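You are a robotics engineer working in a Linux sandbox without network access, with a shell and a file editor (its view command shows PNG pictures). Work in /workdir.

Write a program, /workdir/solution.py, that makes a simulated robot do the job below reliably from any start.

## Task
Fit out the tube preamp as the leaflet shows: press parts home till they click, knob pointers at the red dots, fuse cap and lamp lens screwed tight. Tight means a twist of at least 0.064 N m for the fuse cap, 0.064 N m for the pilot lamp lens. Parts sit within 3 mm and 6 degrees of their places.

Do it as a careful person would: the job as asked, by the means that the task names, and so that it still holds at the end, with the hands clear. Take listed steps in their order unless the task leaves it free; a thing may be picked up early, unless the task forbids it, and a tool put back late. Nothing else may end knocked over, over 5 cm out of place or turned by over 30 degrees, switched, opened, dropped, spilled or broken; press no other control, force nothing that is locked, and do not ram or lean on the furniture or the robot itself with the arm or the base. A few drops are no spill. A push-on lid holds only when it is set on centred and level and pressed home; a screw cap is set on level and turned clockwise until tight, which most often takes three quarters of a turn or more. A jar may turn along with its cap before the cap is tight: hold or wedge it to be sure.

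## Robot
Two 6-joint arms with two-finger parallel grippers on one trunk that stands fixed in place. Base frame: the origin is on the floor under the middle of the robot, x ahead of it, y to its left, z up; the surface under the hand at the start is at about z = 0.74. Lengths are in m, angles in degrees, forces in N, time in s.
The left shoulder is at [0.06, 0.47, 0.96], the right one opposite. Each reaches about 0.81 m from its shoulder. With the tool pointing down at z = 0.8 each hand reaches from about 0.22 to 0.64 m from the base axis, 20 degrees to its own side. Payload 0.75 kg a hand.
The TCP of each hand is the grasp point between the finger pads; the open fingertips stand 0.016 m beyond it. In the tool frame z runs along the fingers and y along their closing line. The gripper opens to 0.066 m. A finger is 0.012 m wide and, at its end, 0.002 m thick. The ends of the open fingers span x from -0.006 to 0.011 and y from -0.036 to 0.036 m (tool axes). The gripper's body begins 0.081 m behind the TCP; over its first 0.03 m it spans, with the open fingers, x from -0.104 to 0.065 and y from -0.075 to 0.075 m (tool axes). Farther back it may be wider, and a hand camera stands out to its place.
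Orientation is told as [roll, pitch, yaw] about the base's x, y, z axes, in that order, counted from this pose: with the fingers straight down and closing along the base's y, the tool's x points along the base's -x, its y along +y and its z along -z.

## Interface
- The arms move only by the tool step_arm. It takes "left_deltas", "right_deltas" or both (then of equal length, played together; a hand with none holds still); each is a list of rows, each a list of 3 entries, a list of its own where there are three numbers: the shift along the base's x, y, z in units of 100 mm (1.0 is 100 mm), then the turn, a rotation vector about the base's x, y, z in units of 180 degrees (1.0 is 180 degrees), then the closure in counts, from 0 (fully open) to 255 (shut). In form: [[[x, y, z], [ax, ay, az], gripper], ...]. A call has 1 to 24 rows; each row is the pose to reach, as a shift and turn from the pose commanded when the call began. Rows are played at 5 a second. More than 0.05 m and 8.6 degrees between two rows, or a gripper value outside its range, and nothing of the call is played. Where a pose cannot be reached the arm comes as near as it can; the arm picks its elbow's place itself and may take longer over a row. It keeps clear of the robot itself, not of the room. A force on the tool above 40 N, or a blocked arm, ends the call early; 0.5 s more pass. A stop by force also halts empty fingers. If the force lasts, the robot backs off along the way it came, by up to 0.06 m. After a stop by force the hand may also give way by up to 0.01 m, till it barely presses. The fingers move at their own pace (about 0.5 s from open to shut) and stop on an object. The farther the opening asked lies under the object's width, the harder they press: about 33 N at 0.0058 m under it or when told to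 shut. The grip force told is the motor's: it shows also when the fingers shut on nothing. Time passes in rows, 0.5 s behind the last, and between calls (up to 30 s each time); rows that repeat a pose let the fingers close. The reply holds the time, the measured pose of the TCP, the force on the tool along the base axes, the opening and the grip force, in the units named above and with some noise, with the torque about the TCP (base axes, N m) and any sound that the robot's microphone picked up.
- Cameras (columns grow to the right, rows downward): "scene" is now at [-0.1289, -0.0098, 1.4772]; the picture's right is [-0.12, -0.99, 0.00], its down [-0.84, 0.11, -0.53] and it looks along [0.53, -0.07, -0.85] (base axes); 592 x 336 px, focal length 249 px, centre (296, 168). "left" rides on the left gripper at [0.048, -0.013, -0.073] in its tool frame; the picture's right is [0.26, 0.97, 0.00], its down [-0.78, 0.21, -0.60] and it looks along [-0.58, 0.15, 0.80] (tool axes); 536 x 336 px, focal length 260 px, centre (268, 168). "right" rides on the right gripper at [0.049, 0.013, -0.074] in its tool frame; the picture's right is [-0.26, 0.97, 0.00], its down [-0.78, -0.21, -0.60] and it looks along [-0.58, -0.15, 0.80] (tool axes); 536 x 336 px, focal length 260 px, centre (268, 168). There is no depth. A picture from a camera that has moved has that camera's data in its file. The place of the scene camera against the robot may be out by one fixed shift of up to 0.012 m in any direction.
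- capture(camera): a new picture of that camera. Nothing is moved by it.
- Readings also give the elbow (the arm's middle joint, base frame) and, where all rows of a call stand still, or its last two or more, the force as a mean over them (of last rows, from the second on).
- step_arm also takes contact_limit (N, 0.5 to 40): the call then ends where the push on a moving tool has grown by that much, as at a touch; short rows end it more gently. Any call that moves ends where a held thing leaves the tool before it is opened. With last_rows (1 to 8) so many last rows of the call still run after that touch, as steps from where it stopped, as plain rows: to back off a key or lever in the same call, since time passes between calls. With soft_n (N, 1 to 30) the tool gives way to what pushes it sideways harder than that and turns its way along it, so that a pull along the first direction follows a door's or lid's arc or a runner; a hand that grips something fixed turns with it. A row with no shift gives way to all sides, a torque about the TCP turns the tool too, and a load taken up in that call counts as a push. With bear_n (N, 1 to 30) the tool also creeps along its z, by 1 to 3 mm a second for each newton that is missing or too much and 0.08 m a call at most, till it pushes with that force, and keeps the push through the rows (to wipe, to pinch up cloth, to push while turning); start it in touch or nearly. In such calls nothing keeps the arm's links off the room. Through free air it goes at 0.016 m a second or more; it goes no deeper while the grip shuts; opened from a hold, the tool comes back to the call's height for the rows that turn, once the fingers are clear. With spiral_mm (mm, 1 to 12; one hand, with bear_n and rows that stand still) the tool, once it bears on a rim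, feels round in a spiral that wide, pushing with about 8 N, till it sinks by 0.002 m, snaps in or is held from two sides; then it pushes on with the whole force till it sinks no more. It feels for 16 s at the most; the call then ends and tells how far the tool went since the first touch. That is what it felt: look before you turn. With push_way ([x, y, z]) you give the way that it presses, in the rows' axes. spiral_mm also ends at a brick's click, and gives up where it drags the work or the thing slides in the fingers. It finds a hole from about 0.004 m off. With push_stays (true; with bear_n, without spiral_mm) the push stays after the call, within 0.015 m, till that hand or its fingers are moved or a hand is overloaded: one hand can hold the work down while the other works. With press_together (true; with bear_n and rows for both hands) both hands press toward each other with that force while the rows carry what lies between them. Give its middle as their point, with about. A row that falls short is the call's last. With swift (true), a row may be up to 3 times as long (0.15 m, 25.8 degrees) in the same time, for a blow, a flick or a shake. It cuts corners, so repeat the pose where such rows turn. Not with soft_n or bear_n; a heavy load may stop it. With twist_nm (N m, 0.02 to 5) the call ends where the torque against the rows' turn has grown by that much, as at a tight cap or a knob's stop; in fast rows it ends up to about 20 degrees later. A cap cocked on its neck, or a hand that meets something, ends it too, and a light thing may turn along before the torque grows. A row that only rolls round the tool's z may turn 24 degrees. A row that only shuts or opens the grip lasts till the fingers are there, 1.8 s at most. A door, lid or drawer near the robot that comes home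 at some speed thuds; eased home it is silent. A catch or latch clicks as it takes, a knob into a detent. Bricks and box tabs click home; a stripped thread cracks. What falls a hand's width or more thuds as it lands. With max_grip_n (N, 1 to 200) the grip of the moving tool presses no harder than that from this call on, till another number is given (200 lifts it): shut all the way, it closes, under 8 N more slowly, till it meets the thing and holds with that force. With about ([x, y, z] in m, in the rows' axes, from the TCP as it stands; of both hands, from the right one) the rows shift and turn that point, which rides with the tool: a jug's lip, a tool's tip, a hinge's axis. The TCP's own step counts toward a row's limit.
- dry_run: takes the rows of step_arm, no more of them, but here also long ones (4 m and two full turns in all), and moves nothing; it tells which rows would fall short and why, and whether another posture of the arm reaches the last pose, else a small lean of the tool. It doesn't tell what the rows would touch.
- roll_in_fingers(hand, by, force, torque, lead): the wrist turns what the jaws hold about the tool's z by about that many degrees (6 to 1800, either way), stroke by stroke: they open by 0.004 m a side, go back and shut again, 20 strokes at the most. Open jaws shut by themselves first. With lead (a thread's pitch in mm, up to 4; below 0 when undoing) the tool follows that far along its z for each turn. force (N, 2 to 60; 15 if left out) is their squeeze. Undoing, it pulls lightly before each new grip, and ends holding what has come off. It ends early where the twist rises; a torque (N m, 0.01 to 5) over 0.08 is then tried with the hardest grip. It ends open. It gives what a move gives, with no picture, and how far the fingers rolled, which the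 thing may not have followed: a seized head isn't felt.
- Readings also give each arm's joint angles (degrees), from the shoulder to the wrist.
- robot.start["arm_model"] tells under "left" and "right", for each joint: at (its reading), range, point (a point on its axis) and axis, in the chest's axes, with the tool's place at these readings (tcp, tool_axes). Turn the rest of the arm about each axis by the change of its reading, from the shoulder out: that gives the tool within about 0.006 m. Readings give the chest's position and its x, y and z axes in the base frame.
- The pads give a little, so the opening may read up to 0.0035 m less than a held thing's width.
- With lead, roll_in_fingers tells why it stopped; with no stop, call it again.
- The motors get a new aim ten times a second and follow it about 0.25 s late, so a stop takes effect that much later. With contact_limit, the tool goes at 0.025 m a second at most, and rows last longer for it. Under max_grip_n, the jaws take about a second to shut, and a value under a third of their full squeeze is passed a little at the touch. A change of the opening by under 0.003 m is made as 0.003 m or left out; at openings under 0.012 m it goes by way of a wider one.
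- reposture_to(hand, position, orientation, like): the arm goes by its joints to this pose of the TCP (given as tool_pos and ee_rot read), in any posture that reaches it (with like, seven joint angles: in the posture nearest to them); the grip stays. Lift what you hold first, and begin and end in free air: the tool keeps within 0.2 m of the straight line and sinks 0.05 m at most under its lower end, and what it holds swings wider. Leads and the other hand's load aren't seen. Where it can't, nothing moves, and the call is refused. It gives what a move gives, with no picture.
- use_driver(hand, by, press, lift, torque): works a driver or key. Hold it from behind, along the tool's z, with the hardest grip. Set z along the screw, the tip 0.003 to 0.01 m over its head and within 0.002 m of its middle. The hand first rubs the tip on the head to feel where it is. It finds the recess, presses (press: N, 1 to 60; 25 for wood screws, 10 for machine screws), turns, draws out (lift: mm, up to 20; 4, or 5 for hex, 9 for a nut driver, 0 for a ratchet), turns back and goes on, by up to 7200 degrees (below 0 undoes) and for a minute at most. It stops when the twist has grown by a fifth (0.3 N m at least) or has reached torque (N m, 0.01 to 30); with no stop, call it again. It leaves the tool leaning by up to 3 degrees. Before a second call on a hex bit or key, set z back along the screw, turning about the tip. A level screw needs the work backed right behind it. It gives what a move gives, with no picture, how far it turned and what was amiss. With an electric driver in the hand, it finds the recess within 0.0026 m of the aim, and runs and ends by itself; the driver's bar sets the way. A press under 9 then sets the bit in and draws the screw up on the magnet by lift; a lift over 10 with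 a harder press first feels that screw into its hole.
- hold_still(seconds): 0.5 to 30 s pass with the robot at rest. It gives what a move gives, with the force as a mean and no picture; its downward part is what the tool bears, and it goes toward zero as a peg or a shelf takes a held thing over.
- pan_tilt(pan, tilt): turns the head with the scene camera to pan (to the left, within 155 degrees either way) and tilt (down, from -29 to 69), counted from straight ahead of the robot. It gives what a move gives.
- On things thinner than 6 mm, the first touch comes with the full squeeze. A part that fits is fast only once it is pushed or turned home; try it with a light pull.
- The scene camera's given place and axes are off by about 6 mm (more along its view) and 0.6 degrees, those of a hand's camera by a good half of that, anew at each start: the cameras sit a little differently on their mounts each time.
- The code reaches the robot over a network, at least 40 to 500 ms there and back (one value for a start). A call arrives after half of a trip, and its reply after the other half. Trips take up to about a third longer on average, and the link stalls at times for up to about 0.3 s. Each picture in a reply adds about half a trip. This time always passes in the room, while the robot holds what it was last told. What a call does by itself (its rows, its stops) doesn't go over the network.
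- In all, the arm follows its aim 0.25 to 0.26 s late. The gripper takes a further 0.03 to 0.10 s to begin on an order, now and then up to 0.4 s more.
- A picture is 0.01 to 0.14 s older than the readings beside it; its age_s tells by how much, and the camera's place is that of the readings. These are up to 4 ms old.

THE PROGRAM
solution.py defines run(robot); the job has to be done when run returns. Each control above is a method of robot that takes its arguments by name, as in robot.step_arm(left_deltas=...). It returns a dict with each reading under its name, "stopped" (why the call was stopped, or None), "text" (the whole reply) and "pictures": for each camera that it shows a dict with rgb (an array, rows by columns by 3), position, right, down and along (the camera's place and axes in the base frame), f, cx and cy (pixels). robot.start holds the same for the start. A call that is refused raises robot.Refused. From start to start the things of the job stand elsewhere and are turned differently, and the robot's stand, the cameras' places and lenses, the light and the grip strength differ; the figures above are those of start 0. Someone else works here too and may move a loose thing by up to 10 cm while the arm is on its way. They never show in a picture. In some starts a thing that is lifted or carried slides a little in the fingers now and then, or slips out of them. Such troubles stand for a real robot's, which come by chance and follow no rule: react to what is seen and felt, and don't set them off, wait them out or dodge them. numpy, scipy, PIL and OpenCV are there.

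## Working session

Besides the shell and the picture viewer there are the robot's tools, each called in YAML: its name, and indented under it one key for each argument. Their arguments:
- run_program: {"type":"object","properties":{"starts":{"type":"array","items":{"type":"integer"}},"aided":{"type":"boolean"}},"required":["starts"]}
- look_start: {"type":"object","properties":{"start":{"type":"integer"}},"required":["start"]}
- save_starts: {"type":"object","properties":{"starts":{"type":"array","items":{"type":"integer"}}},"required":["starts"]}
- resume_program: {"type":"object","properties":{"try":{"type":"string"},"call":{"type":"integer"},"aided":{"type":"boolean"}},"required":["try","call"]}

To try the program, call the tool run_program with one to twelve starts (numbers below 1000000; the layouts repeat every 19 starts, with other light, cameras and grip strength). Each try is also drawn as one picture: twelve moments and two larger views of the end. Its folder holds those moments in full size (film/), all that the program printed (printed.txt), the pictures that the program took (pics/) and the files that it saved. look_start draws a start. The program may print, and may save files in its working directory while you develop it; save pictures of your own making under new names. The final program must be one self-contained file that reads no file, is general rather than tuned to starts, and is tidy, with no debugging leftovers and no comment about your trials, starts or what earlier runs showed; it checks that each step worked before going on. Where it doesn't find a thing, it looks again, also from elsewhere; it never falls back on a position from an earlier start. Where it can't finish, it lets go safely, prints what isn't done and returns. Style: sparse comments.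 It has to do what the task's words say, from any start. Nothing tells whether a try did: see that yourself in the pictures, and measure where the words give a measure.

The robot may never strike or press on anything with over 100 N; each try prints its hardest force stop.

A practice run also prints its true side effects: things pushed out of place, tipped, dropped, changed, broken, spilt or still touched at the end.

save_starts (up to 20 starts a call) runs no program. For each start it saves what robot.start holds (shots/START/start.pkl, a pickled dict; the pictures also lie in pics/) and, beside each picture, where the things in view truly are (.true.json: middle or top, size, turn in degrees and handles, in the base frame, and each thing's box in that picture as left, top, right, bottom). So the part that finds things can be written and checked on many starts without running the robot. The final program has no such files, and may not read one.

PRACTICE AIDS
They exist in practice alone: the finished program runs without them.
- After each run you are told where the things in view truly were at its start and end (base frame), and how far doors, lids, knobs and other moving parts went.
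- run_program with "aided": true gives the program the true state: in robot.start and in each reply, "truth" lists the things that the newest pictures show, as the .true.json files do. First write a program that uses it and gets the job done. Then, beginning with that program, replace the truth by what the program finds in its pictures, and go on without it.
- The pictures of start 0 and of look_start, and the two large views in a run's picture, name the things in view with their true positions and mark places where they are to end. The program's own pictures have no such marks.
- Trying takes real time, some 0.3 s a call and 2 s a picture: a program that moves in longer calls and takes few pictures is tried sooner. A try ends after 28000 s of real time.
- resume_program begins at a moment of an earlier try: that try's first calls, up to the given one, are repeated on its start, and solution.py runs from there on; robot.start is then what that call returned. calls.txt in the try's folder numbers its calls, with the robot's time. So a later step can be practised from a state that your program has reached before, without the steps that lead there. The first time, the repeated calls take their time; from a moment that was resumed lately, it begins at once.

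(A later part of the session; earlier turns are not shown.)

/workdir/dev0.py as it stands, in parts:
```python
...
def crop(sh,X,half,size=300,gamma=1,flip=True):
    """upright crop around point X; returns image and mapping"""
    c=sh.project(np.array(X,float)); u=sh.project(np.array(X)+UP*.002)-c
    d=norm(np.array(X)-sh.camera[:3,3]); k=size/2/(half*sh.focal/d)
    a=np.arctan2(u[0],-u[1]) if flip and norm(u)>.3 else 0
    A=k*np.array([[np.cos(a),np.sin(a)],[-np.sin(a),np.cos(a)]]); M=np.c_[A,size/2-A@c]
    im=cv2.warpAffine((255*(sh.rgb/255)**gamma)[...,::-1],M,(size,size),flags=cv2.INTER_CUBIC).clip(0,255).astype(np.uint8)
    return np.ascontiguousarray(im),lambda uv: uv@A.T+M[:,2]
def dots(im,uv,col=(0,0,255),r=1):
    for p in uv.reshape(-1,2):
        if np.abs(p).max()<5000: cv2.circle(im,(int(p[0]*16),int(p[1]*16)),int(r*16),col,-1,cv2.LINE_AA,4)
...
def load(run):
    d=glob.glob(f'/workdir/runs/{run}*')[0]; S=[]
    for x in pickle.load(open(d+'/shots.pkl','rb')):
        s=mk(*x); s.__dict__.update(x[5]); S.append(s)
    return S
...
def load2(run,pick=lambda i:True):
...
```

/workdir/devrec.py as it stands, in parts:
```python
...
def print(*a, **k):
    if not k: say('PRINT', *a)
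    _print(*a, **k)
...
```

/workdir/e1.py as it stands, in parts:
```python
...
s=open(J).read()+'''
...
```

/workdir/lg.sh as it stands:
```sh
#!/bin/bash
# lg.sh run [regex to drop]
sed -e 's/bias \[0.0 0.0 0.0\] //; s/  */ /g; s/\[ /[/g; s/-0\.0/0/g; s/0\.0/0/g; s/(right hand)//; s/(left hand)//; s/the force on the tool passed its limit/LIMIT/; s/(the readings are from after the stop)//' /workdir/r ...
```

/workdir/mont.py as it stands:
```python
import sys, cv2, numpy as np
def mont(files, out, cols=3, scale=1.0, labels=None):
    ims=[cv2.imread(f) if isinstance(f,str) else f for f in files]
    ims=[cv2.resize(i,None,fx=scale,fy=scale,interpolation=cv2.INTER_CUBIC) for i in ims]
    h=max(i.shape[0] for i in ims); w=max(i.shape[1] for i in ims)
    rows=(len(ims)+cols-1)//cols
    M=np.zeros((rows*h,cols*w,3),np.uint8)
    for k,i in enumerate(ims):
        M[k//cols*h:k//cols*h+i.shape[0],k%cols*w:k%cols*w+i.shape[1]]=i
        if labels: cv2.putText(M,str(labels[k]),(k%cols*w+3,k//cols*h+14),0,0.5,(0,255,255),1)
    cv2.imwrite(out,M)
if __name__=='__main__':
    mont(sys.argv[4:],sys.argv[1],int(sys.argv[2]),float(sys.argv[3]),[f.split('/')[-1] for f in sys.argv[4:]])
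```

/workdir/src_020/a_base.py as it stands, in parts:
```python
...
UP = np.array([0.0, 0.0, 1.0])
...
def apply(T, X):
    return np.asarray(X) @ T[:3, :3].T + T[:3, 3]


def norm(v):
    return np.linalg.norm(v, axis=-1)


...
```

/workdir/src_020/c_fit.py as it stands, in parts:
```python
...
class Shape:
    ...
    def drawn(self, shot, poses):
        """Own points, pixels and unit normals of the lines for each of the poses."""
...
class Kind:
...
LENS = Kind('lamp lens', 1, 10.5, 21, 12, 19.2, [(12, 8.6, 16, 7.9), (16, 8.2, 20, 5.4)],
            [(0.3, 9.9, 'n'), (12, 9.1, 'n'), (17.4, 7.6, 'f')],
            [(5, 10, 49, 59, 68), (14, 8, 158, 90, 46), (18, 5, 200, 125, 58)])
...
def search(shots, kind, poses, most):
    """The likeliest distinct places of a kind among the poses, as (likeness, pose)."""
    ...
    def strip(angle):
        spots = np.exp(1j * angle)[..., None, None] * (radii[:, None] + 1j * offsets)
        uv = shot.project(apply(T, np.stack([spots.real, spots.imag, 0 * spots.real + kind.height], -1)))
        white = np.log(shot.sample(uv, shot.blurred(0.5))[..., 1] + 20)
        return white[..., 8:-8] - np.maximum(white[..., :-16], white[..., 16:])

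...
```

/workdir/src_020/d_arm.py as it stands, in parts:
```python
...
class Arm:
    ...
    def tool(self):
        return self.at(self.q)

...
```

View /workdir/v/a.png

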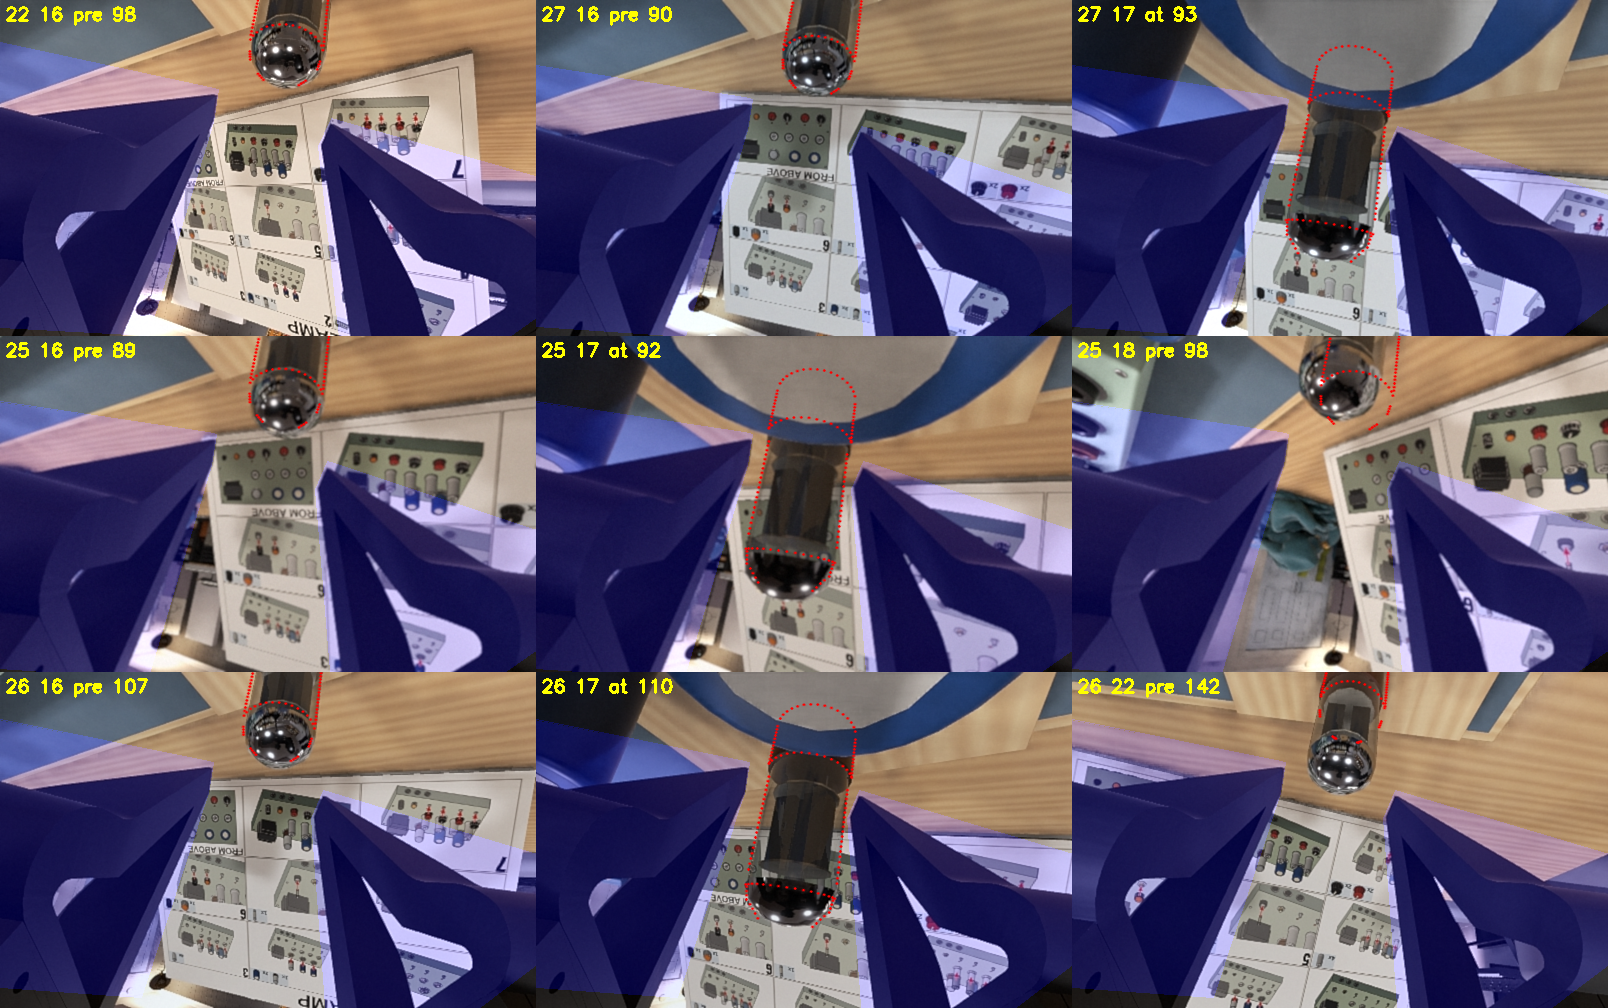

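```bash
cd /workdir && for s in 1 4 21 22 24 25 26 27 28 29 30 31; do echo "== $s"; ./lg.sh 020_start$s "RECTIFIER: a rect" 150 | grep -E ">>|PRINT|HARD|point" | grep -v "heard: snap$" | cut -c1-130 | head -24; done
```

```text
== 1
 211 tube V4:down >> the left tool went since the first touch: [0041, 0032, 0058] / stopped in row 2 : sank;=
 749 lens POWER:down >> the right tool went since the first touch: [0001, 0006, 0039] / stopped in row 2 : sank;=
 780 lens POWER:down >> the right tool went since the first touch: [0032, 001, 0033] / stopped in row 2 : sank;=
 783 lens POWER:high PRINT POWER: the lamp lens does not go in
 973 lens POWER:screw HARD stroke [28, 12, 25]
 986 lens POWER:screw HARD stroke [27, 10, 22]
1175 cap FUSE:screw HARD stroke [21, 28, 12]
1189 cap FUSE:screw HARD stroke [34, 26, 12]
1378 knob GAIN2:down >> the right tool went since the first touch: [0002, 0006, 0003]
1415 knob GAIN2:down >> the right tool went since the first touch: [0004, 0001, 0002]
1452 knob GAIN2:down >> the right tool went since the first touch: [0005, 0002, 0002]
1455 knob GAIN2:high PRINT GAIN 2: the gain knob does not go in
== 4
 121 recti RECTIF:down >> the left tool went since the first touch: [0027, 0035, 0054] / stopped in row 2 : sank;=
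 228 tube V4:down >> the left tool went since the first touch: [0041, 003, 0059] / stopped in row 2 : sank;=
 608 shiel V1:at >> stopped in row 4 : LIMIT at 40 N ;=
 614 shiel V1:at >> stopped in row 13 : LIMIT at 40 N ;=
 616 shiel V1:at >> stopped in row 5 : LIMIT at 40 N ;=
 620 shiel V1:at >> stopped in row 14 : LIMIT at 40 N ;=
 626 shiel V1:at >> stopped in row 12 : LIMIT at 40 N ;=
 828 lens POWER:down >> the right tool went since the first touch: [0023, 0006, 0009]
 863 lens POWER:down >> the right tool went since the first touch: [0004, 0005, 0002]
 900 lens POWER:down >> the right tool went since the first touch: [0012, 0016, 0002]
 902 lens POWER:high PRINT POWER: the lamp lens does not go in
1088 lens POWER:screw HARD stroke [24, 16, 20]
1100 lens POWER:screw HARD stroke [24, 16, 20]
1276 cap FUSE:screw HARD stroke [33, 27, 13]
1289 cap FUSE:screw HARD stroke [34, 27, 9]
1422 knob GAIN2:point width 26.5
1422 knob GAIN2:point off 4.6
1426 knob GAIN2:point inspect 0.46 [-0.7 -0.5 1.2] yaw 0.8 | err [-0.7 -0.8 0.7] yaw -0 tilt 0
== 21
 350 trans INPUT1:down >> the left tool went since the first touch: [0026, 0002, 0053] / stopped in row 2 : sank;=
1446 knob GAIN1:point width 26.4
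1446 knob GAIN1:point off -4.2
1450 knob GAIN1:point inspect 0.56 [0.1 0 0.9] yaw 0.8 | err [-0.9 0 0.4] yaw 0 tilt 0
== 22
 397 recti RECTIF:pre PRINT GAVE UP no rectifier could be fitted at RECTIFIER
 439 trans INPUT2:down >> the left tool went since the first touch: [0041, 0029, 0059] / stopped in row 2 : sank;=
1084 lens POWER:down >> the right tool went since the first touch: [0024, 0001, 0037]
1502 knob LEVEL1:pre PRINT LEVEL 1: a level knob is no longer where it was
== 24
 645 lens POWER:down >> the right tool went since the first touch: [0034, 0031, 0035] / stopped in row 2 : sank;=
 678 lens POWER:down >> the right tool went since the first touch: [0028, 0022, 0033] / stopped in row 2 : sank;=
1174 knob GAIN2:down >> the right tool went since the first touch: [0045, 0036, 0085] / stopped in row 2 : sank;=
1177 knob GAIN2:point width 26.2
1177 knob GAIN2:point off 2.6
1181 knob GAIN2:point inspect 0.54 [0.2 -0.1 0.6] yaw -0.2 | err [0.2 -0.1 0.1] yaw 0 tilt 0
== 25
1070 knob GAIN1:down >> the left tool went since the first touch: [0012, 0009, 0077] / stopped in row 2 : sank;=
1183 knob LEVEL2:pre PRINT LEVEL 2: a level knob is no longer where it was
== 26
 282 recti RECTIF:stock >> stopped in row 14 : the arm was blocked;=
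 282 recti RECTIF:stock PRINT RECTIFIER: the arm met something on its way
1446 knob GAIN1:down >> the left tool went since the first touch: [0017, 0014, 0048] / stopped in row 2 : sank;=
1568 knob GAIN2:point width 26.5
1568 knob GAIN2:point off 5.8
1573 knob GAIN2:point inspect 0.53 [-0.2 -0.1 1.0] yaw 0.8 | err [-0.2 -0.1 0.5] yaw 0 tilt 0
== 27
 398 recti RECTIF:at PRINT GAVE UP no rectifier could be fitted at RECTIFIER
 735 shiel V2: PRINT GAVE UP a tube shield stands where no hand can take it
 735 shiel V1: PRINT GAVE UP a tube shield stands where no hand can take it
1008 cap FUSE:down >> the right tool went since the first touch: [002, 0021, 0047] / stopped in row 2 : sank;=
1223 knob GAIN1:down >> the left tool went since the first touch: [0021, 0006, 007] / stopped in row 2 : sank;=
== 28
1212 knob GAIN1:pre PRINT GAIN 1: a gain knob is no longer where it was
1264 knob GAIN1:point width 26.5
1264 knob GAIN1:point off -3.3
1268 knob GAIN1:point inspect 0.67 [0.1 0.2 0.1] yaw -0.2 | err [-0.4 -0.8 -0.4] yaw 0 tilt 0
1453 knob LEVEL2:down >> the right tool went since the first touch: [0011, 0015, 0062] / stopped in row 2 : sank;=
== 29
 239 tube V3:down >> the left tool went since the first touch: [0022, 0003, 0]
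== 30
 202 trans INPUT1:down >> the left tool went since the first touch: [0002, 0003, 0018]
 274 tube V4:down >> the left tool went since the first touch: [0008, 0017, 006] / stopped in row 2 : sank;=
 388 tube V1:down >> the left tool went since the first touch: [0034, 002, 0059] / stopped in row 2 : sank;=
1306 knob LEVEL1:point width 22.5
1306 knob LEVEL1:point off -4.3
1309 knob LEVEL1:point inspect 0.57 [0.3 -0.6 -0.7] yaw 2.1 | err [0.3 -0.6 -1.2] yaw 3 tilt 0
1311 knob LEVEL1:point width 22.5
1311 knob LEVEL1:point off 3.1
1315 knob LEVEL1:point inspect 0.58 [0.4 -0.6 0] yaw -1.0 | err [0.4 -0.6 -0.5] yaw 1 tilt 0
== 31
```

```bash
cd /workdir && cat > st.py <<'E'
import sys,glob,re,collections
rows=collections.OrderedDict()
runs=sorted(glob.glob('runs/%s_*'%sys.argv[1]),key=lambda r:int(r.split('start')[1]))
for run in runs:
    for l in open(run+'/log.txt'):
        m=re.match(r'\s*(\d+) (\w+ \w+):(\w*)\s+(.*)',l)
        if not m: continue
        d=rows.setdefault(m[2],{}).setdefault(run,collections.Counter()); t=m[4]
        for k,p in (('g','grasp error'),('l','lowered'),('p','pressed'),('s','stroke'),('r','relay'),('S','>> heard: snap')):
            if t.startswith(p): d[k]+=1
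print(' '*13+' '.join('%-9s'%r.split('start')[1] for r in runs))
for n,r in rows.items():
    print('%-12s'%n,' '.join('%-9s'%(lambda d:'%d/%d%s%s%s'%(d['g']-d['r'],d['l']-d['r'],' p%d'%d['p'] if d['p'] else '',' s%d'%d['s'] if d['s'] else '',' r%d'%d['r'] if d['r']>1 else ''))(r.get(x,collections.Counter())) for x in runs))
E
python3 st.py 020
```

```text
             1         4         21        22        24        25        26        27        28        29        30        31       
recti RECTIF 1/1       1/3 p1    1/1       0/0       1/1       2/1       0/-1 r2   2/0       1/1       1/1       1/1       2/1      
trans INPUT2 1/1       2/1       1/1       1/3 p1    1/1       1/1       1/2       1/1       1/3 p1    1/1       1/1       1/1      
trans INPUT1 1/1       1/1       1/3 p1    2/1       1/1       1/2       1/1       1/2       1/1       1/1       1/4 p1    1/1      
tube V4      1/3 p1    1/3 p1    2/3       2/1       2/1       1/1       2/1       1/3       1/2       1/1       2/3 p1    2/1      
tube V3      1/2       1/3       1/2       1/1       1/1       1/2       1/1       1/1       1/1       1/4       1/1       1/1      
tube V2      1/1       1/1       1/1       1/1       1/2       2/1       1/1       2/1       1/1       1/1       1/1       1/1      
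tube V1      1/1       1/2       1/2       1/1       1/1       1/2       1/1       2/1       1/1       1/1       1/3 p1    1/2      
shiel V4     1/1 p1    1/1 p1    2/1 p1    2/1 p1    1/1 p1    2/1 p1    1/1 p1    1/1 p1    1/1 p1    1/1 p1    2/1 p1    1/1 p1   
shiel V3     2/1 p1    3/1 p1    5/1 p1    1/1 p1    1/1 p1    1/1 p1    4/1 p1    2/1 p1    1/1 p1    3/1 p1    1/1 p1    2/1 p1   
shiel V2     1/1 p1    2/1 p1    1/1 p1    1/1 p1    1/1 p1    1/1 p1    1/1 p1    0/0       1/1 p1    2/1 p1    1/1 p1    1/1 p1   
shiel V1     1/1 p1    3/-2 p1 r4 1/1 p1    2/1 p1    2/1 p1    3/1 p1    1/1 p1    0/0       2/1 p1    1/1 p1    1/1 p1    2/1 p1   
fuse FUSE    1/1       1/13      1/1       1/1       1/1       1/1       1/2       1/1       1/1       1/1       1/1       1/1      
lens POWER   2/11 s11  3/13 s11  1/1 s11   1/3 s11   1/6 s11   1/1 s11   1/1 s11   3/2 s11   1/1 s11   1/1 s11   1/1 s11   1/1 s11  
cap FUSE     1/1 s11   1/1 s11   2/2 s11   1/2 s11   2/1 s11   1/3 s11   1/1 s10   2/3 s10   1/1 s11   1/1 s10   1/1 s11   1/1 s11  
knob GAIN1   2/1       2/1       1/3 p1    1/1       1/3 p1    2/3 p1    2/3 p1    -1/1 p1 r3 1/2 p1    1/1 p1    1/2 p1    1/1 p1   
knob LEVEL1  1/2 p1    1/1       1/1       0/0 r2    2/2 p1    1/1 p1    1/1       1/1       2/1       1/2 p1    1/2 p1    2/1      
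knob GAIN2   2/12 p1   1/1 p1    1/1       1/1       1/3 p1    1/1       1/2 p1    1/1       1/1 p1    1/1 p1    1/1       1/1      
knob LEVEL2  1/1       1/1       1/1       1/1       2/1       2/2 p1    1/2 p1    1/1       1/3 p1    1/1       2/1       1/1      
```

```bash
cd /workdir && f(){ ./lg.sh 020_start$1 "stock|locate|wall|push " 175 | grep "$2" | cut -d' ' -f2,4- | sed 's/^\([0-9]*\) [A-Z0-9]*:/\1 /; s/ F \[.*\]$//' | head -${3:-30}; echo; }; f 1 "tube V4" 22; f 1 "lens POWER" 48;  f 1 "GAIN2" 30
```

```text
172  move left [-43 300 -8] h-10 t20 [0 -20 36] h-43 t20
179 at grasp error [-0.3 -0.8 2.7]
181 shut width 19.2
181 shut load 0.83 moved [-0.5 -0.4 -0.1] tilt 0 yaw -0 | err [-0.7 -0.3 -0.6] yaw 0 tilt 0
189 high load 0.56 moved [0 0 0] tilt 1 yaw -33 | err [-0.9 -0.5 -0.2] yaw -34 tilt 1
189 down from [-1.8 -0.8 21.8]
192 down lowered [2.2 -2.8 8.5] tilt 1.1
194 down nudged [2.3 -3.0 6.5]
195 high load 0.56 moved [0 0 0] tilt 1 yaw -33 bias [-0.4 0.3 -0.4] | err [-1.3 -0.3 -0.9] yaw -33 tilt 1
195 down from [3.0 -2.7 22.2]
198 down lowered [2.3 -2.5 8.1] tilt 0.2
200 down nudged [2.1 -2.5 6.1]
201 high load 0.58 moved [0 0 0] tilt 0 yaw -33 bias [0.6 0.1 0.5] | err [0.2 -0.4 0.4] yaw -33 tilt 0
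201 down from [2.2 -3.4 20.4]
204 down lowered [4.2 -3.2 9.2] tilt 0.1
205 down nudged [4.2 -3.2 7.2]
211 down >> the left tool went since the first touch: [0041, 0032, 0058] / stopped in row 2 : sank;=
211 down load 0.59 moved [0.2 -1.4 -2.5] tilt 3 yaw -32 bias [0.9 0.2 0.7] | err [-0.5 0.1 1.5] yaw -33 tilt 2
211 down entered [0.8 -0.7 2.5]
214 after inspect 0.47 [1.2 -0.1 0.4] yaw 0 | err [1.2 -0.1 -0.6] yaw -33 tilt 0
218 press goal left [1 -21 70] h-43 t20
222 press touch [-0.4 -0.9 1.2] [-14.5 12.5 3.4]

685  move right [89 -336 -30] h20 t8 [-59 -84 24] h47 t8
691 at grasp error [-0.3 0.9 2.5]
693 shut width 19.0
693 shut load 0.74 moved [-0.1 -1.1 0.2] tilt 0 yaw 0 
701 high load 0.54 moved [0 0 0] tilt 1 yaw 27 bias [-0.1 0.4 0.3] 
701 down from [-1.8 1.4 26.6]
704 down lowered [0 -0.2 5.6] tilt 0.2
706 down nudged [-0.1 -0.4 5.7]
708 high load 0.50 moved [1.6 0.9 7.2] tilt 7 yaw 27 bias [-0.2 0.5 0.2] 
708 down from [-1.6 -2.8 23.7]
712 down lowered [1.2 0.8 8.6] tilt 0.6
713 down nudged [1.0 0.5 8.4]
715 high load 0.44 moved [-1.5 1.3 1.1] tilt 1 yaw 28 bias [-0.4 0.2 0.1] 
715 down from [1.8 0.7 23.8]
718 down lowered [-0.4 0 4.4] tilt 0.1
718 down load 0.49 moved [1.8 -1.1 4.6] tilt 4 yaw 27 bias [-0.4 0 0.1] 
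718 down entered [-2.8 -2.4 5.1]
721 high load 0.47 moved [-1.1 1.2 -3.4] tilt 1 yaw 27 bias [-0.3 0.3 0] 
721 down from [-1.1 -0.5 24.0]
724 down lowered [1.9 2.2 6.8] tilt 0.7
725 down nudged [2.1 2.3 6.5]
726 high load 0.50 moved [0 0 0] tilt 1 yaw 27 bias [-0.3 0.1 0] 
726 down from [2.1 1.5 25.0]
730 down lowered [-0.5 -0.7 4.0] tilt 0.1
730 down load 0.48 moved [1.2 -1.4 3.9] tilt 4 yaw 27 bias [-0.6 -0.1 0.3] 
730 down entered [-2.8 -2.4 5.4]
732 high load 0.43 moved [-1.6 2.6 -5.1] tilt 1 yaw 27 bias [-0.5 0.2 0.2] 
732 down from [-0.3 0 22.3]
735 down lowered [1.7 2.3 7.2] tilt 0.8
737 down nudged [2.2 2.8 6.8]
749 down >> the right tool went since the first touch: [0001, 0006, 0039] / stopped in row 2 : sank;=
749 down load 0.48 moved [4.4 -4.1 6.5] tilt 6 yaw 27 bias [-0.4 -0.1 0.3] 
749 down entered [-3.4 -2.8 5.8]
752 high load 0.50 moved [-0.6 0.5 -2.3] tilt 4 yaw 27 bias [-0.6 0 0.2] 
752 down from [-3.1 -2.5 40.6]
757 down lowered [1.7 0.7 7.6] tilt 1.3
759 down nudged [2.1 0.9 7.4]
760 high load 0.48 moved [-0.8 0.6 1.5] tilt 0 yaw 27 bias [-0.5 -0.2 0.2] 
760 down from [2.8 -0.1 24.6]
763 down lowered [0.2 0.7 7.2] tilt 0.6
765 down nudged [0.8 1.4 7.1]
766 high load 0.44 moved [0 0 0] tilt 0 yaw 28 bias [-0.5 0.1 -0.1] 
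766 down from [-1.2 0.9 26.1]
769 down lowered [2.0 -0.3 6.9] tilt 0.2
771 down nudged [2.4 0.3 6.8]
780 down >> the right tool went since the first touch: [0032, 001, 0033] / stopped in row 2 : sank;=
780 down load 0.42 moved [1.5 -2.0 4.9] tilt 5 yaw 26 bias [-0.4 -0.1 0.1] 
780 down entered [-3.3 -2.7 5.3]

knob move right [15 -218 -28] h50 t28 [-64 17 25] h49 t28
knob grasp error [-1.2 0.7 -2.4]
knob width 26.6
knob load 0.82 moved [-0.6 -0.3 0.4] tilt 1 yaw 2 | err [2.5 0.4 0.2] yaw 1 tilt 1
knob load 0.83 moved [0 0 0] tilt 1 yaw 1 bias [-0.2 -0.4 0.2] | err [-0.9 -1.1 1.0] yaw 0 tilt 1
knob from [-1.9 1.1 23.5]
knob lowered [1.0 1.4 11.6] tilt 1.1
knob nudged [1.1 1.6 9.5]
knob load 0.72 moved [0.4 -0.5 9.7] tilt 9 yaw 1 bias [-0.1 -0.5 0] | err [-1.1 -1.6 1.5] yaw 2 tilt 10
knob from [-1.1 -0.7 20.1]
knob lowered [2.2 3.9 12.9] tilt 1.3
knob nudged [2.4 4.2 10.9]
knob load 0.72 moved [0 0 0] tilt 2 yaw -0 bias [-0.3 -0.6 -0.1] | err [-1.6 -1.6 0.4] yaw 0 tilt 0
knob from [1.5 4.7 21.9]
knob lowered [2.7 2.9 12.7] tilt 1.1
knob nudged [3.0 3.3 10.7]
knob >> the right tool went since the first touch: [0002, 0006, 0003]
knob load 0.68 moved [0.2 -0.2 2.6] tilt 1 yaw -1 bias [-0.6 -0.5 -0.4] | err [-2.0 -1.3 1.3] yaw 0 tilt 2
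knob entered [1.8 3.6 10.8]
knob load 0.69 moved [0 0 0] tilt 1 yaw -0 bias [-0.2 -0.6 0.1] | err [-1.5 -1.2 0.6] yaw 0 tilt 2
knob from [1.3 3.8 30.1]
knob lowered [2.1 2.2 13.1] tilt 0.8
knob nudged [2.3 2.4 11.2]
knob load 0.68 moved [0 0 0] tilt 1 yaw -0 bias [-0.2 -0.5 -0.2] | err [-1.9 -1.8 1.0] yaw 0 tilt 1
knob from [4.3 2.3 24.5]
knob lowered [1.5 3.6 12.9] tilt 0.7
knob nudged [1.5 3.6 10.8]
knob load 0.70 moved [0 0 0] tilt 1 yaw 0 bias [-0.1 -0.7 -0.1] | err [-1.7 -1.4 0.8] yaw 1 tilt 1
knob from [0.4 3.6 25.3]
knob lowered [2.7 2.4 12.6] tilt 0.6
```

```bash
cd /workdir && python3 t11.py 020 2>/dev/null; cat > t17.py <<'E'
import sys,glob,re,numpy as np,collections
np.set_printoptions(precision=1,suppress=True,linewidth=200)
v=lambda s:np.array([float(x) for x in s.split()])
R=[]
for run in sorted(glob.glob('runs/%s_*'%sys.argv[1])):
    h=None
    for l in open(run+'/log.txt'):
        m=re.match(r'\s*(\d+) (\w+) (\w+):(\w*)\s+(.*)',l)
        if not m: continue
        t=m[5]
        if t.startswith(('move','relay')):
            h,tilt=map(float,re.findall(r'h(-?\d+) t(\d+)',t)[1]); relay=t.startswith('relay'); n=0; side=t.split()[1]
            p=v(re.findall(r'\[(.*?)\]',t)[1]); sh=np.array([-470,420 if side=='left' else -520]); r=(p[:2]-sh)/np.linalg.norm(p[:2]-sh); tt=np.array([-r[1],r[0]]); err=None
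        if t.startswith('load'):
            e=re.search(r'err \[(.*?)\]',t); err=v(e[1]) if e else np.full(3,np.nan)
        if t.startswith('from'): fr=v(re.search(r'\[(.*?)\]',t)[1])
        if t.startswith('lowered') and h is not None:
            x=v(re.search(r'\[(.*?)\]',t)[1]); n+=1
            R.append((m[2] if not relay else 'relay',n,tilt,x[:2]@r,x[:2]@tt,x[2],fr[:2]@r,err[:2]@r,err[:2]@tt,err[2]))
thr=dict(recti=6.5,trans=6.5,tube=6.5,knob=7.5,lens=4.6,cap=7,fuse=5.5,shiel=19,relay=99)
for k in thr:
    for first in (True,False):
        X=np.array([x[2:] for x in R if x[0]==k and (x[1]==1)==first])
        if not len(X): continue
        ok=X[:,3]<thr[k]
        print('%-6s'%k,'first' if first else 'retry','%d/%d'%(ok.sum(),len(X)),'in rad/tan/z',X[ok,1:4].mean(0) if ok.any() else '',X[ok,1:4].std(0) if ok.any() else '','| blocked rad',np.sort(X[~ok,1]),'z %.1f'%np.median(X[~ok,3]) if (~ok).any() else '','| err',np.nanmean(X[:,5:],0),np.nanstd(X[:,5:],0))
E
python3 t17.py 020 2>/dev/null
```

```text
374 cols: radial tang z | joints
mean [ 0.04 -0.01  0.89 -0.   -0.15  0.1  -0.03 -0.04  0.02]
std  [1.3  0.83 7.03 0.09 0.68 0.35 0.21 0.49 0.28]
const      [-0.14  0.04 -4.27 -0.    0.35  0.08  0.04 -0.32 -0.1 ]
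elbow-aim  [ 0.    0.09 -0.04 -0.02  0.16 -0.31 -0.05  0.22  0.03]
prevdrag   [ 0.05 -0.08 -0.13  0.   -0.02  0.05  0.01 -0.05 -0.02]
base       [ 0.08 -0.08  0.83  0.04 -0.07 -0.   -0.    0.04  0.03]
fore       [-0.16 -0.09  0.58  0.01 -0.07  0.03 -0.01  0.05  0.03]
wrist      [ 0.14 -0.04  4.27  0.   -0.35 -0.08 -0.04  0.32  0.1 ]
wristmove  [-0.09  0.02 -2.4  -0.    0.21  0.02  0.03 -0.16 -0.06]
res  [1.28 0.82 6.37 0.08 0.62 0.34 0.21 0.45 0.27]
0 69 [ 1.42  0.7  15.77] [ 1.38  0.71 13.  ] [-0.51 -0.14  1.74]
45 89 [1.23 0.71 2.18] [1.22 0.69 3.55] [-0.1   0.15  0.35]
65 216 [1.22 0.9  1.88] [1.22 0.89 3.08] [ 0.21 -0.02 -0.7 ]
recti  first 6/10 in rad/tan/z [0.4 0.1 3.1] [0.5 0.5 1. ] | blocked rad [0.8 1.  1.3 3.3] z 9.1 | err [-0.5  0.3  0.6] [1.1 0.6 0.9]
recti  retry 0/2 in rad/tan/z   | blocked rad [2.8 4.9] z 10.3 | err [-1.3  1.2  2.1] [0.2 0.3 0.1]
trans  first 8/24 in rad/tan/z [ 0.4 -0.2  3.4] [0.8 0.4 0.5] | blocked rad [0.7 1.  1.1 1.3 1.3 1.6 1.6 2.  2.1 2.2 2.3 2.3 2.4 2.5 3.  3.3] z 9.2 | err [-0.5 -0.1  0.7] [0.7 0.6 0.6]
trans  retry 3/12 in rad/tan/z [ 0.8 -0.1  3.8] [0.4 0.5 0.3] | blocked rad [0.9 1.2 2.5 2.8 2.8 2.9 3.2 3.3 3.6] z 9.6 | err [-0.5 -0.3  0.8] [0.6 0.4 0.7]
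tube   first 22/48 in rad/tan/z [0.8 0.  2.9] [0.5 0.3 0.4] | blocked rad [1.1 1.2 1.3 1.4 1.5 1.7 1.8 1.8 1.9 2.  2.5 2.6 2.7 2.7 2.8 2.8 2.8 3.1 3.1 3.2 3.5 3.6 3.8 3.9 4.6 4.7] z 8.6 | err [-0.  -0.1  0. ] [0.6 0.5 0.5]
tube   retry 9/26 in rad/tan/z [ 0.5 -0.1  3.2] [0.4 0.2 0.3] | blocked rad [-0.3  0.3  0.7  0.9  1.4  1.4  1.8  1.9  2.7  3.1  3.3  3.4  3.6  3.9  3.9  5.1  5.3] z 8.7 | err [-0.4 -0.1  0.1] [0.6 0.6 0.5]
knob   first 26/49 in rad/tan/z [0.4 0.  2.9] [0.4 0.3 0.9] | blocked rad [0.6 1.3 1.7 1.7 1.7 1.8 1.8 2.4 2.5 2.5 2.5 2.7 2.8 2.8 2.9 2.9 3.  3.2 3.4 3.5 3.6 3.9 4. ] z 10.9 | err [-0.2 -0.2  0.3] [0.6 0.5 0.5]
knob   retry 13/33 in rad/tan/z [ 0.8 -0.1  3.5] [0.8 0.3 1.2] | blocked rad [1.8 1.9 2.1 2.3 2.5 2.9 3.  3.3 3.4 3.5 3.5 3.6 3.6 3.8 3.8 3.9 4.2 4.4 4.4 5.6] z 12.6 | err [-1.  -0.1  0.5] [0.9 0.5 0.7]
lens   first 6/14 in rad/tan/z [-0.2 -0.1  3.3] [0.4 0.4 0.7] | blocked rad [-0.1 -0.1  1.   1.1  1.2  1.8  2.6  3.4] z 5.6 | err [nan nan nan] [nan nan nan]
lens   retry 3/28 in rad/tan/z [ 0.3 -0.4  3.5] [1.2 0.8 1. ] | blocked rad [0.6 0.8 0.9 1.  1.  1.2 1.2 1.4 1.4 1.5 1.6 1.7 1.7 1.7 1.9 2.  2.5 2.8 2.8 2.8 2.8 2.9 3.  3.  3.1] z 7.7 | err [nan nan nan] [nan nan nan]
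cap    first 8/12 in rad/tan/z [-0.1 -0.2  3.9] [0.4 0.4 1.4] | blocked rad [1.9 2.3 2.3 2.5] z 8.7 | err [nan nan nan] [nan nan nan]
cap    retry 3/6 in rad/tan/z [-0.3 -0.1  3.9] [0.7 0.4 0.2] | blocked rad [1.9 1.9 2.6] z 7.2 | err [nan nan nan] [nan nan nan]
fuse   first 10/12 in rad/tan/z [-0.  -0.2 -0.8] [0.8 0.4 1. ] | blocked rad [1.7 2.4] z 9.1 | err [ 0.1 -0.3 -0.3] [0.6 0.7 1.2]
fuse   retry 2/13 in rad/tan/z [0.1 0.6 0.2] [0.2 0.1 1.1] | blocked rad [0.2 0.4 0.5 0.9 1.3 1.4 1.8 2.2 2.5 2.9 3.5] z 8.3 | err [-0.2 -0.5 -0. ] [0.3 0.3 0.3]
shiel  first 46/46 in rad/tan/z [-0.  -0.  -0.6] [0.8 0.7 2. ] | blocked rad []  | err [ 0.1 -0.  -0.1] [1.3 0.7 1.5]
relay  first 71/71 in rad/tan/z [ 1.3 -0.4  4.6] [0.7 0.6 0.7] | blocked rad []  | err [-0.3  0.1  0.7] [0.8 0.7 0.7]
```

```bash
cd /workdir && cat > t13.py <<'E'
from dev0 import *
ims=[]
for run,n in (('020_start1',8),('020_start4',8),('020_start24',8),('020_start29',4)):
    S=load2(run+'' ,lambda m:'lens' in m['step'] and m['tag'] in('shut','high','down','after')) if run!='020_start1' else None
    if S is None:
        import dev0; g=glob.glob; glob.glob=lambda p:g(p.replace('start1*','start1')); S=load2(run,lambda m:'lens' in m['step'] and m['tag'] in('shut','high','down','after')); glob.glob=g
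    for s,nx in list(zip(S,S[1:]+[S[-1]]))[:n]:
        held=nx.held if nx.held is not None else s.held
        if held is None: held=last
        last=held
        T=s.tool@held; im,f=crop(s,apply(T,UP*.008),.022,200,gamma=.8); dots(im,f(LENS.shape.drawn(s,T[None])[1]),r=.6)
        cv2.putText(im,'%s %s %.0f'%(run[-2:],s.tag,s.t),(3,14),0,.45,(0,255,0),1); ims.append(im)
    while len(ims)%8: ims.append(0*ims[0])
cv2.imwrite('v/a.png',np.vstack([np.hstack(ims[i:i+8]) for i in range(0,len(ims),8)]))
E
sed -i "s|d=glob.glob(f'/workdir/runs/{run}\*')\[0\]; S=\[\]|d=sorted(glob.glob(f'/workdir/runs/{run}*'))[0]; S=[]|" dev0.py; python3 t13.py;  f(){ ./lg.sh 020_start$1 "stock|locate|wall|push " 175 | grep "$2" | cut -d' ' -f2,4- | sed 's/^\([0-9]*\) [A-Z0-9]*:/\1 /; s/ F \[.*\]$//; s/bias.*//' | head -${3:-30}; echo; }; f 4 "lens POWER" 22;  f 24 "lens POWER" 34
```

```text
776  move right [88 -335 -30] h20 t4 [-58 -83 24] h45 t4
783 at grasp error [1.1 -1.0 4.1]
786 at grasp error [-1.4 -0.2 -2.2]
788 shut width 19.0
788 shut load 0.88 moved [0.1 -1.3 -0.7] tilt 1 yaw -0 
795 high load 0.50 moved [2.4 -0.1 7.2] tilt 7 yaw 26 
795 down from [-5.0 -3.1 23.4]
799 down lowered [0.6 -0.7 9.8] tilt 0.8
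800 down nudged [-0.7 -1.7 9.8]
802 high load 0.47 moved [0 0 0] tilt 0 yaw 26 
802 down from [-1.7 -2.7 23.1]
804 down lowered [1.4 0.1 9.0] tilt 0.6
806 down nudged [1.7 0.6 9.1]
807 high load 0.50 moved [0 0 0] tilt 0 yaw 25 
807 down from [0.9 -0.3 25.0]
810 down lowered [1.6 1.9 9.1] tilt 0.4
811 down nudged [1.7 2.1 9.0]
828 down >> the right tool went since the first touch: [0023, 0006, 0009]
828 down load 0.45 moved [-0.7 0.9 1.9] tilt 2 yaw 25 
828 down entered [0.6 3.0 7.6]
830 high load 0.47 moved [0 0 0] tilt 2 yaw 26 
830 down from [0.6 2.5 30.1]

603  move right [87 -336 -30] h20 t8 [-59 -84 24] h46 t8
609 at grasp error [-0.7 1.0 -0.5]
611 shut width 18.9
611 shut load 0.74 moved [0 0 0] tilt 0 yaw 0 | err [-1.0 0.5 0] yaw 1 tilt 1
619 high load 0.58 moved [0 0 0] tilt 1 yaw 26 
619 down from [0.4 0.4 26.8]
621 down lowered [0.7 0.8 5.4] tilt 0.6
623 down nudged [-0.3 0.3 3.1]
623 down load 0.64 moved [1.7 -2.5 4.1] tilt 4 yaw 26 
623 down entered [-2.4 -1.5 5.3]
625 high load 0.55 moved [0 0 0] tilt 5 yaw 26 
625 down from [-3.4 -2.6 20.9]
628 down lowered [1.7 0.3 9.4] tilt 0.9
629 down nudged [1.9 0.5 9.4]
630 high load 0.60 moved [0 0 0] tilt 1 yaw 26 
630 down from [3.8 1.6 28.1]
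633 down lowered [0.5 0.9 9.4] tilt 0.2
635 down nudged [0.7 1.0 9.4]
645 down >> the right tool went since the first touch: [0034, 0031, 0035] / stopped in row 2 : sank;=
645 down load 0.56 moved [-0.4 1.1 6.1] tilt 4 yaw 27 
645 down entered [-2.7 -1.7 5.2]
648 high load 0.51 moved [0 0 0] tilt 4 yaw 27 
648 down from [-2.3 -0.5 42.2]
653 down lowered [1.1 0 8.0] tilt 0.7
654 down nudged [1.5 0.3 7.9]
655 high load 0.48 moved [0 0 0] tilt 1 yaw 26 
655 down from [0.3 -1.6 23.3]
658 down lowered [0.2 2.1 8.2] tilt 1.0
659 down nudged [0.3 2.1 8.1]
660 high load 0.53 moved [-0.9 0.5 -2.9] tilt 4 yaw 26 
660 down from [-0.5 3.7 24.5]
664 down lowered [1.2 1.0 7.7] tilt 1.3
666 down nudged [1.4 1.3 7.6]
678 down >> the right tool went since the first touch: [0028, 0022, 0033] / stopped in row 2 : sank;=
```

View /workdir/v/a.png

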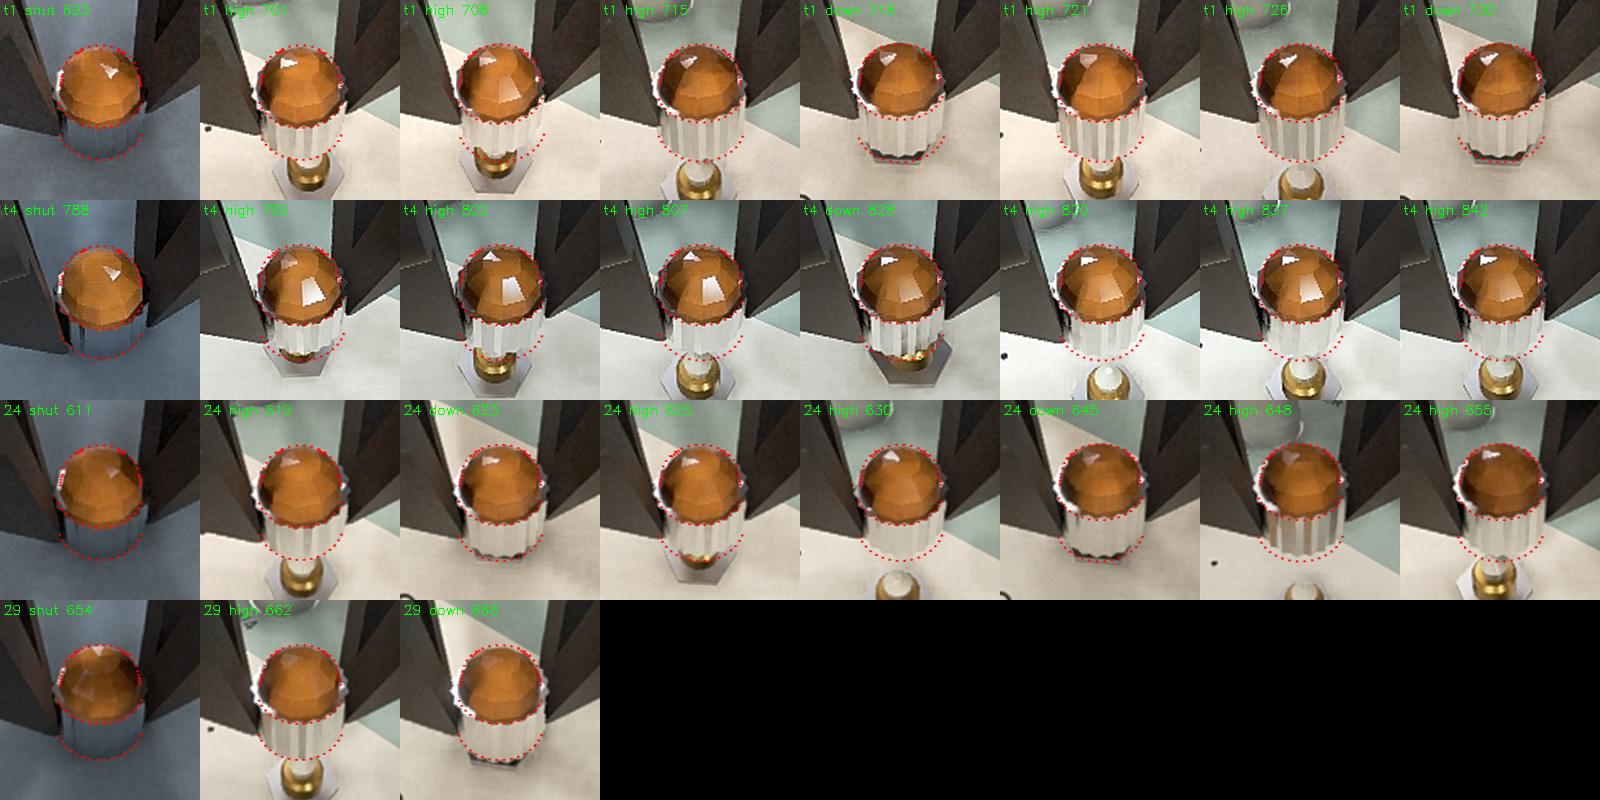

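```bash
cd /workdir && cat > t18.py <<'E'
from dev0 import *
# true pose of the held part in the tool frame: change from 'shut' to the next picture
for run in sorted(glob.glob('runs/020_*'),key=lambda r:int(r.split('start')[1])):
    prev=None; n=0; out=[]
    for l in open(run+'/log.txt'):
        if ' load ' not in l: continue
        import re
        tag=re.search(r':(\w+)',l)[1]
        if prev=='shut' and tag=='high':
            n+=1; mv=np.array(re.search(r'moved \[(.*?)\]',l)[1].split(),float); e=re.search(r'err \[(.*?)\] yaw (\S+) tilt (\S+)',l)
            er=np.array(e[1].split(),float) if e else np.zeros(3)
            if np.abs(mv).max()>0 or norm(er)>3.2 or (e and float(e[3])>2): out.append('   '+re.sub(r'bias \[.*?\]| +',' ',l.strip())[:130])
        prev=tag
    print(run,n); print('\n'.join(out)) if out else 0
E
python3 t18.py
```

```text
runs/020_start1 26
   105 recti RECTIF:high load 0.61 moved [ 1.2 1.7 -1.2] tilt 2 yaw 0   | err [-2.4 1.4 1.2] yaw -3 tilt 1
   490 shiel V3:high load 0.82 moved [0.0 0.0 0.0] tilt 2 yaw 20   | err [ 3.2 -1.5 -2.7] yaw 23 tilt 2
   566 shiel V2:high load 0.52 moved [-0.0 0.0 0.0] tilt 3 yaw 64   | err [-0.4 -0.3 -0.3] yaw 52 tilt 3
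runs/020_start4 25
   155 trans INPUT2:high load 0.68 moved [ 1.8 4.3 -0.9] tilt 1 yaw -0   | err [-0.8 1.0 1.2] yaw -3 tilt 2
   422 shiel V4:high load 0.81 moved [-0.0 -0.0 -0.0] tilt 2 yaw 32   | err [-0.5 0.7 0.8] yaw 32 tilt 3
   501 shiel V3:high load 0.75 moved [-0.0 -0.0 0.0] tilt 2 yaw 15   | err [ 3.2 0.0 -1.8] yaw 14 tilt 2
   795 lens POWER:high load 0.50 moved [ 2.4 -0.1 7.2] tilt 7 yaw 26  
runs/020_start21 24
   910 shiel V1:high load 0.47 moved [0.0 0.0 0.0] tilt 3 yaw 36   | err [-1.2 0.7 0.9] yaw 36 tilt 3
   1519 knob LEVEL1:high load 0.56 moved [-0.1 3.8 1.3] tilt 1 yaw -3   | err [-0.5 -0.5 -0.6] yaw -2 tilt 1
runs/020_start22 23
   477 trans INPUT1:high load 0.71 moved [-0.0 0.2 -1.3] tilt 2 yaw -0   | err [-0.9 0.2 0.6] yaw 1 tilt 2
   818 shiel V3:high load 0.81 moved [0.0 0.0 0.0] tilt 2 yaw 16   | err [-0.5 -0.0 -0.4] yaw 17 tilt 3
   954 shiel V1:high load 0.66 moved [-0.0 -0.0 0.0] tilt 0 yaw 17   | err [ 0.9 -3.6 0.7] yaw 17 tilt 1
   985 shiel V1:high load 0.42 moved [0.0 0.0 0.0] tilt 2 yaw 33   | err [-1.1 -0.4 0.9] yaw 34 tilt 3
runs/020_start24 24
   125 trans INPUT2:high load 0.65 moved [ 1.2 2.9 -0.2] tilt 1 yaw -0   | err [-0.3 -0.2 0.7] yaw -2 tilt 0
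   351 shiel V4:high load 0.72 moved [-0.0 0.0 0.0] tilt 2 yaw 35   | err [-1.4 0.6 0.7] yaw 34 tilt 3
   422 shiel V3:high load 0.87 moved [-0.0 0.0 0.0] tilt 2 yaw 18   | err [ 1.5 -0.2 -1.0] yaw 20 tilt 3
   563 shiel V1:high load 0.53 moved [0.0 0.0 0.0] tilt 3 yaw 36   | err [-0.1 -0.0 0.7] yaw 36 tilt 3
runs/020_start25 24
   478 shiel V3:high load 0.82 moved [-0.0 0.0 0.0] tilt 2 yaw 19   | err [ 0.1 -0.8 0.5] yaw 21 tilt 3
   551 shiel V2:high load 0.58 moved [-0.0 0.0 0.0] tilt 3 yaw 64   | err [-0.8 -0.1 0.7] yaw 63 tilt 3
runs/020_start26 24
   750 shiel V3:high load 0.84 moved [-0.0 -0.0 0.0] tilt 2 yaw 20   | err [ 4.6 -1.5 -2.4] yaw 20 tilt 3
   837 shiel V2:high load 0.54 moved [-0.0 -0.0 0.0] tilt 3 yaw 65   | err [ 0.6 0.1 -0.4] yaw 64 tilt 3
   920 shiel V1:high load 0.35 moved [-1.0 7.8 0.2] tilt 2 yaw 29   | err [ 1.3 -1.6 -7.6] yaw 27 tilt 2
runs/020_start27 18
runs/020_start28 24
   120 recti RECTIF:high load 0.60 moved [-0.4 -0.2 -2.9] tilt 3 yaw 1   | err [0.2 0.5 1.8] yaw 0 tilt 2
   642 shiel V2:high load 0.58 moved [-0.0 -0.0 -0.0] tilt 3 yaw 70   | err [-0.7 -0.3 0.9] yaw 69 tilt 3
   775 fuse FUSE:high load 0.67 moved [ 0.0 -0.0 0.0] tilt 1 yaw 17   | err [ 1.0 -1.0 -1.4] yaw 15 tilt 3
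runs/020_start29 25
   462 shiel V3:high load 0.82 moved [-0.0 0.0 0.0] tilt 2 yaw 24   | err [ 3.1 -0.4 -1.7] yaw 24 tilt 3
   605 shiel V1:high load 0.43 moved [-0.0 0.0 0.0] tilt 3 yaw 33   | err [-0.6 0.1 0.9] yaw 32 tilt 3
runs/020_start30 24
   593 shiel V3:high load 0.82 moved [-0.0 -0.0 -0.0] tilt 2 yaw 19   | err [-0.8 0.0 0.4] yaw 26 tilt 3
   675 shiel V2:high load 0.38 moved [-0.0 -0.0 -0.0] tilt 3 yaw 63   | err [ 0.2 -0.5 0.5] yaw 61 tilt 3
runs/020_start31 25
   135 trans INPUT2:high load 0.74 moved [-0.0 -0.0 -1.4] tilt 2 yaw 0   | err [ 0.3 -0.2 0.7] yaw 0 tilt 2
   527 shiel V2:high load 0.51 moved [ 0.0 -0.0 0.0] tilt 3 yaw 69   | err [-0.1 0.1 -0.5] yaw 68 tilt 3
   602 shiel V1:high load 0.43 moved [ 0.0 -0.0 0.0] tilt 3 yaw 34   | err [-1.0 -0.1 0.7] yaw 33 tilt 3
```

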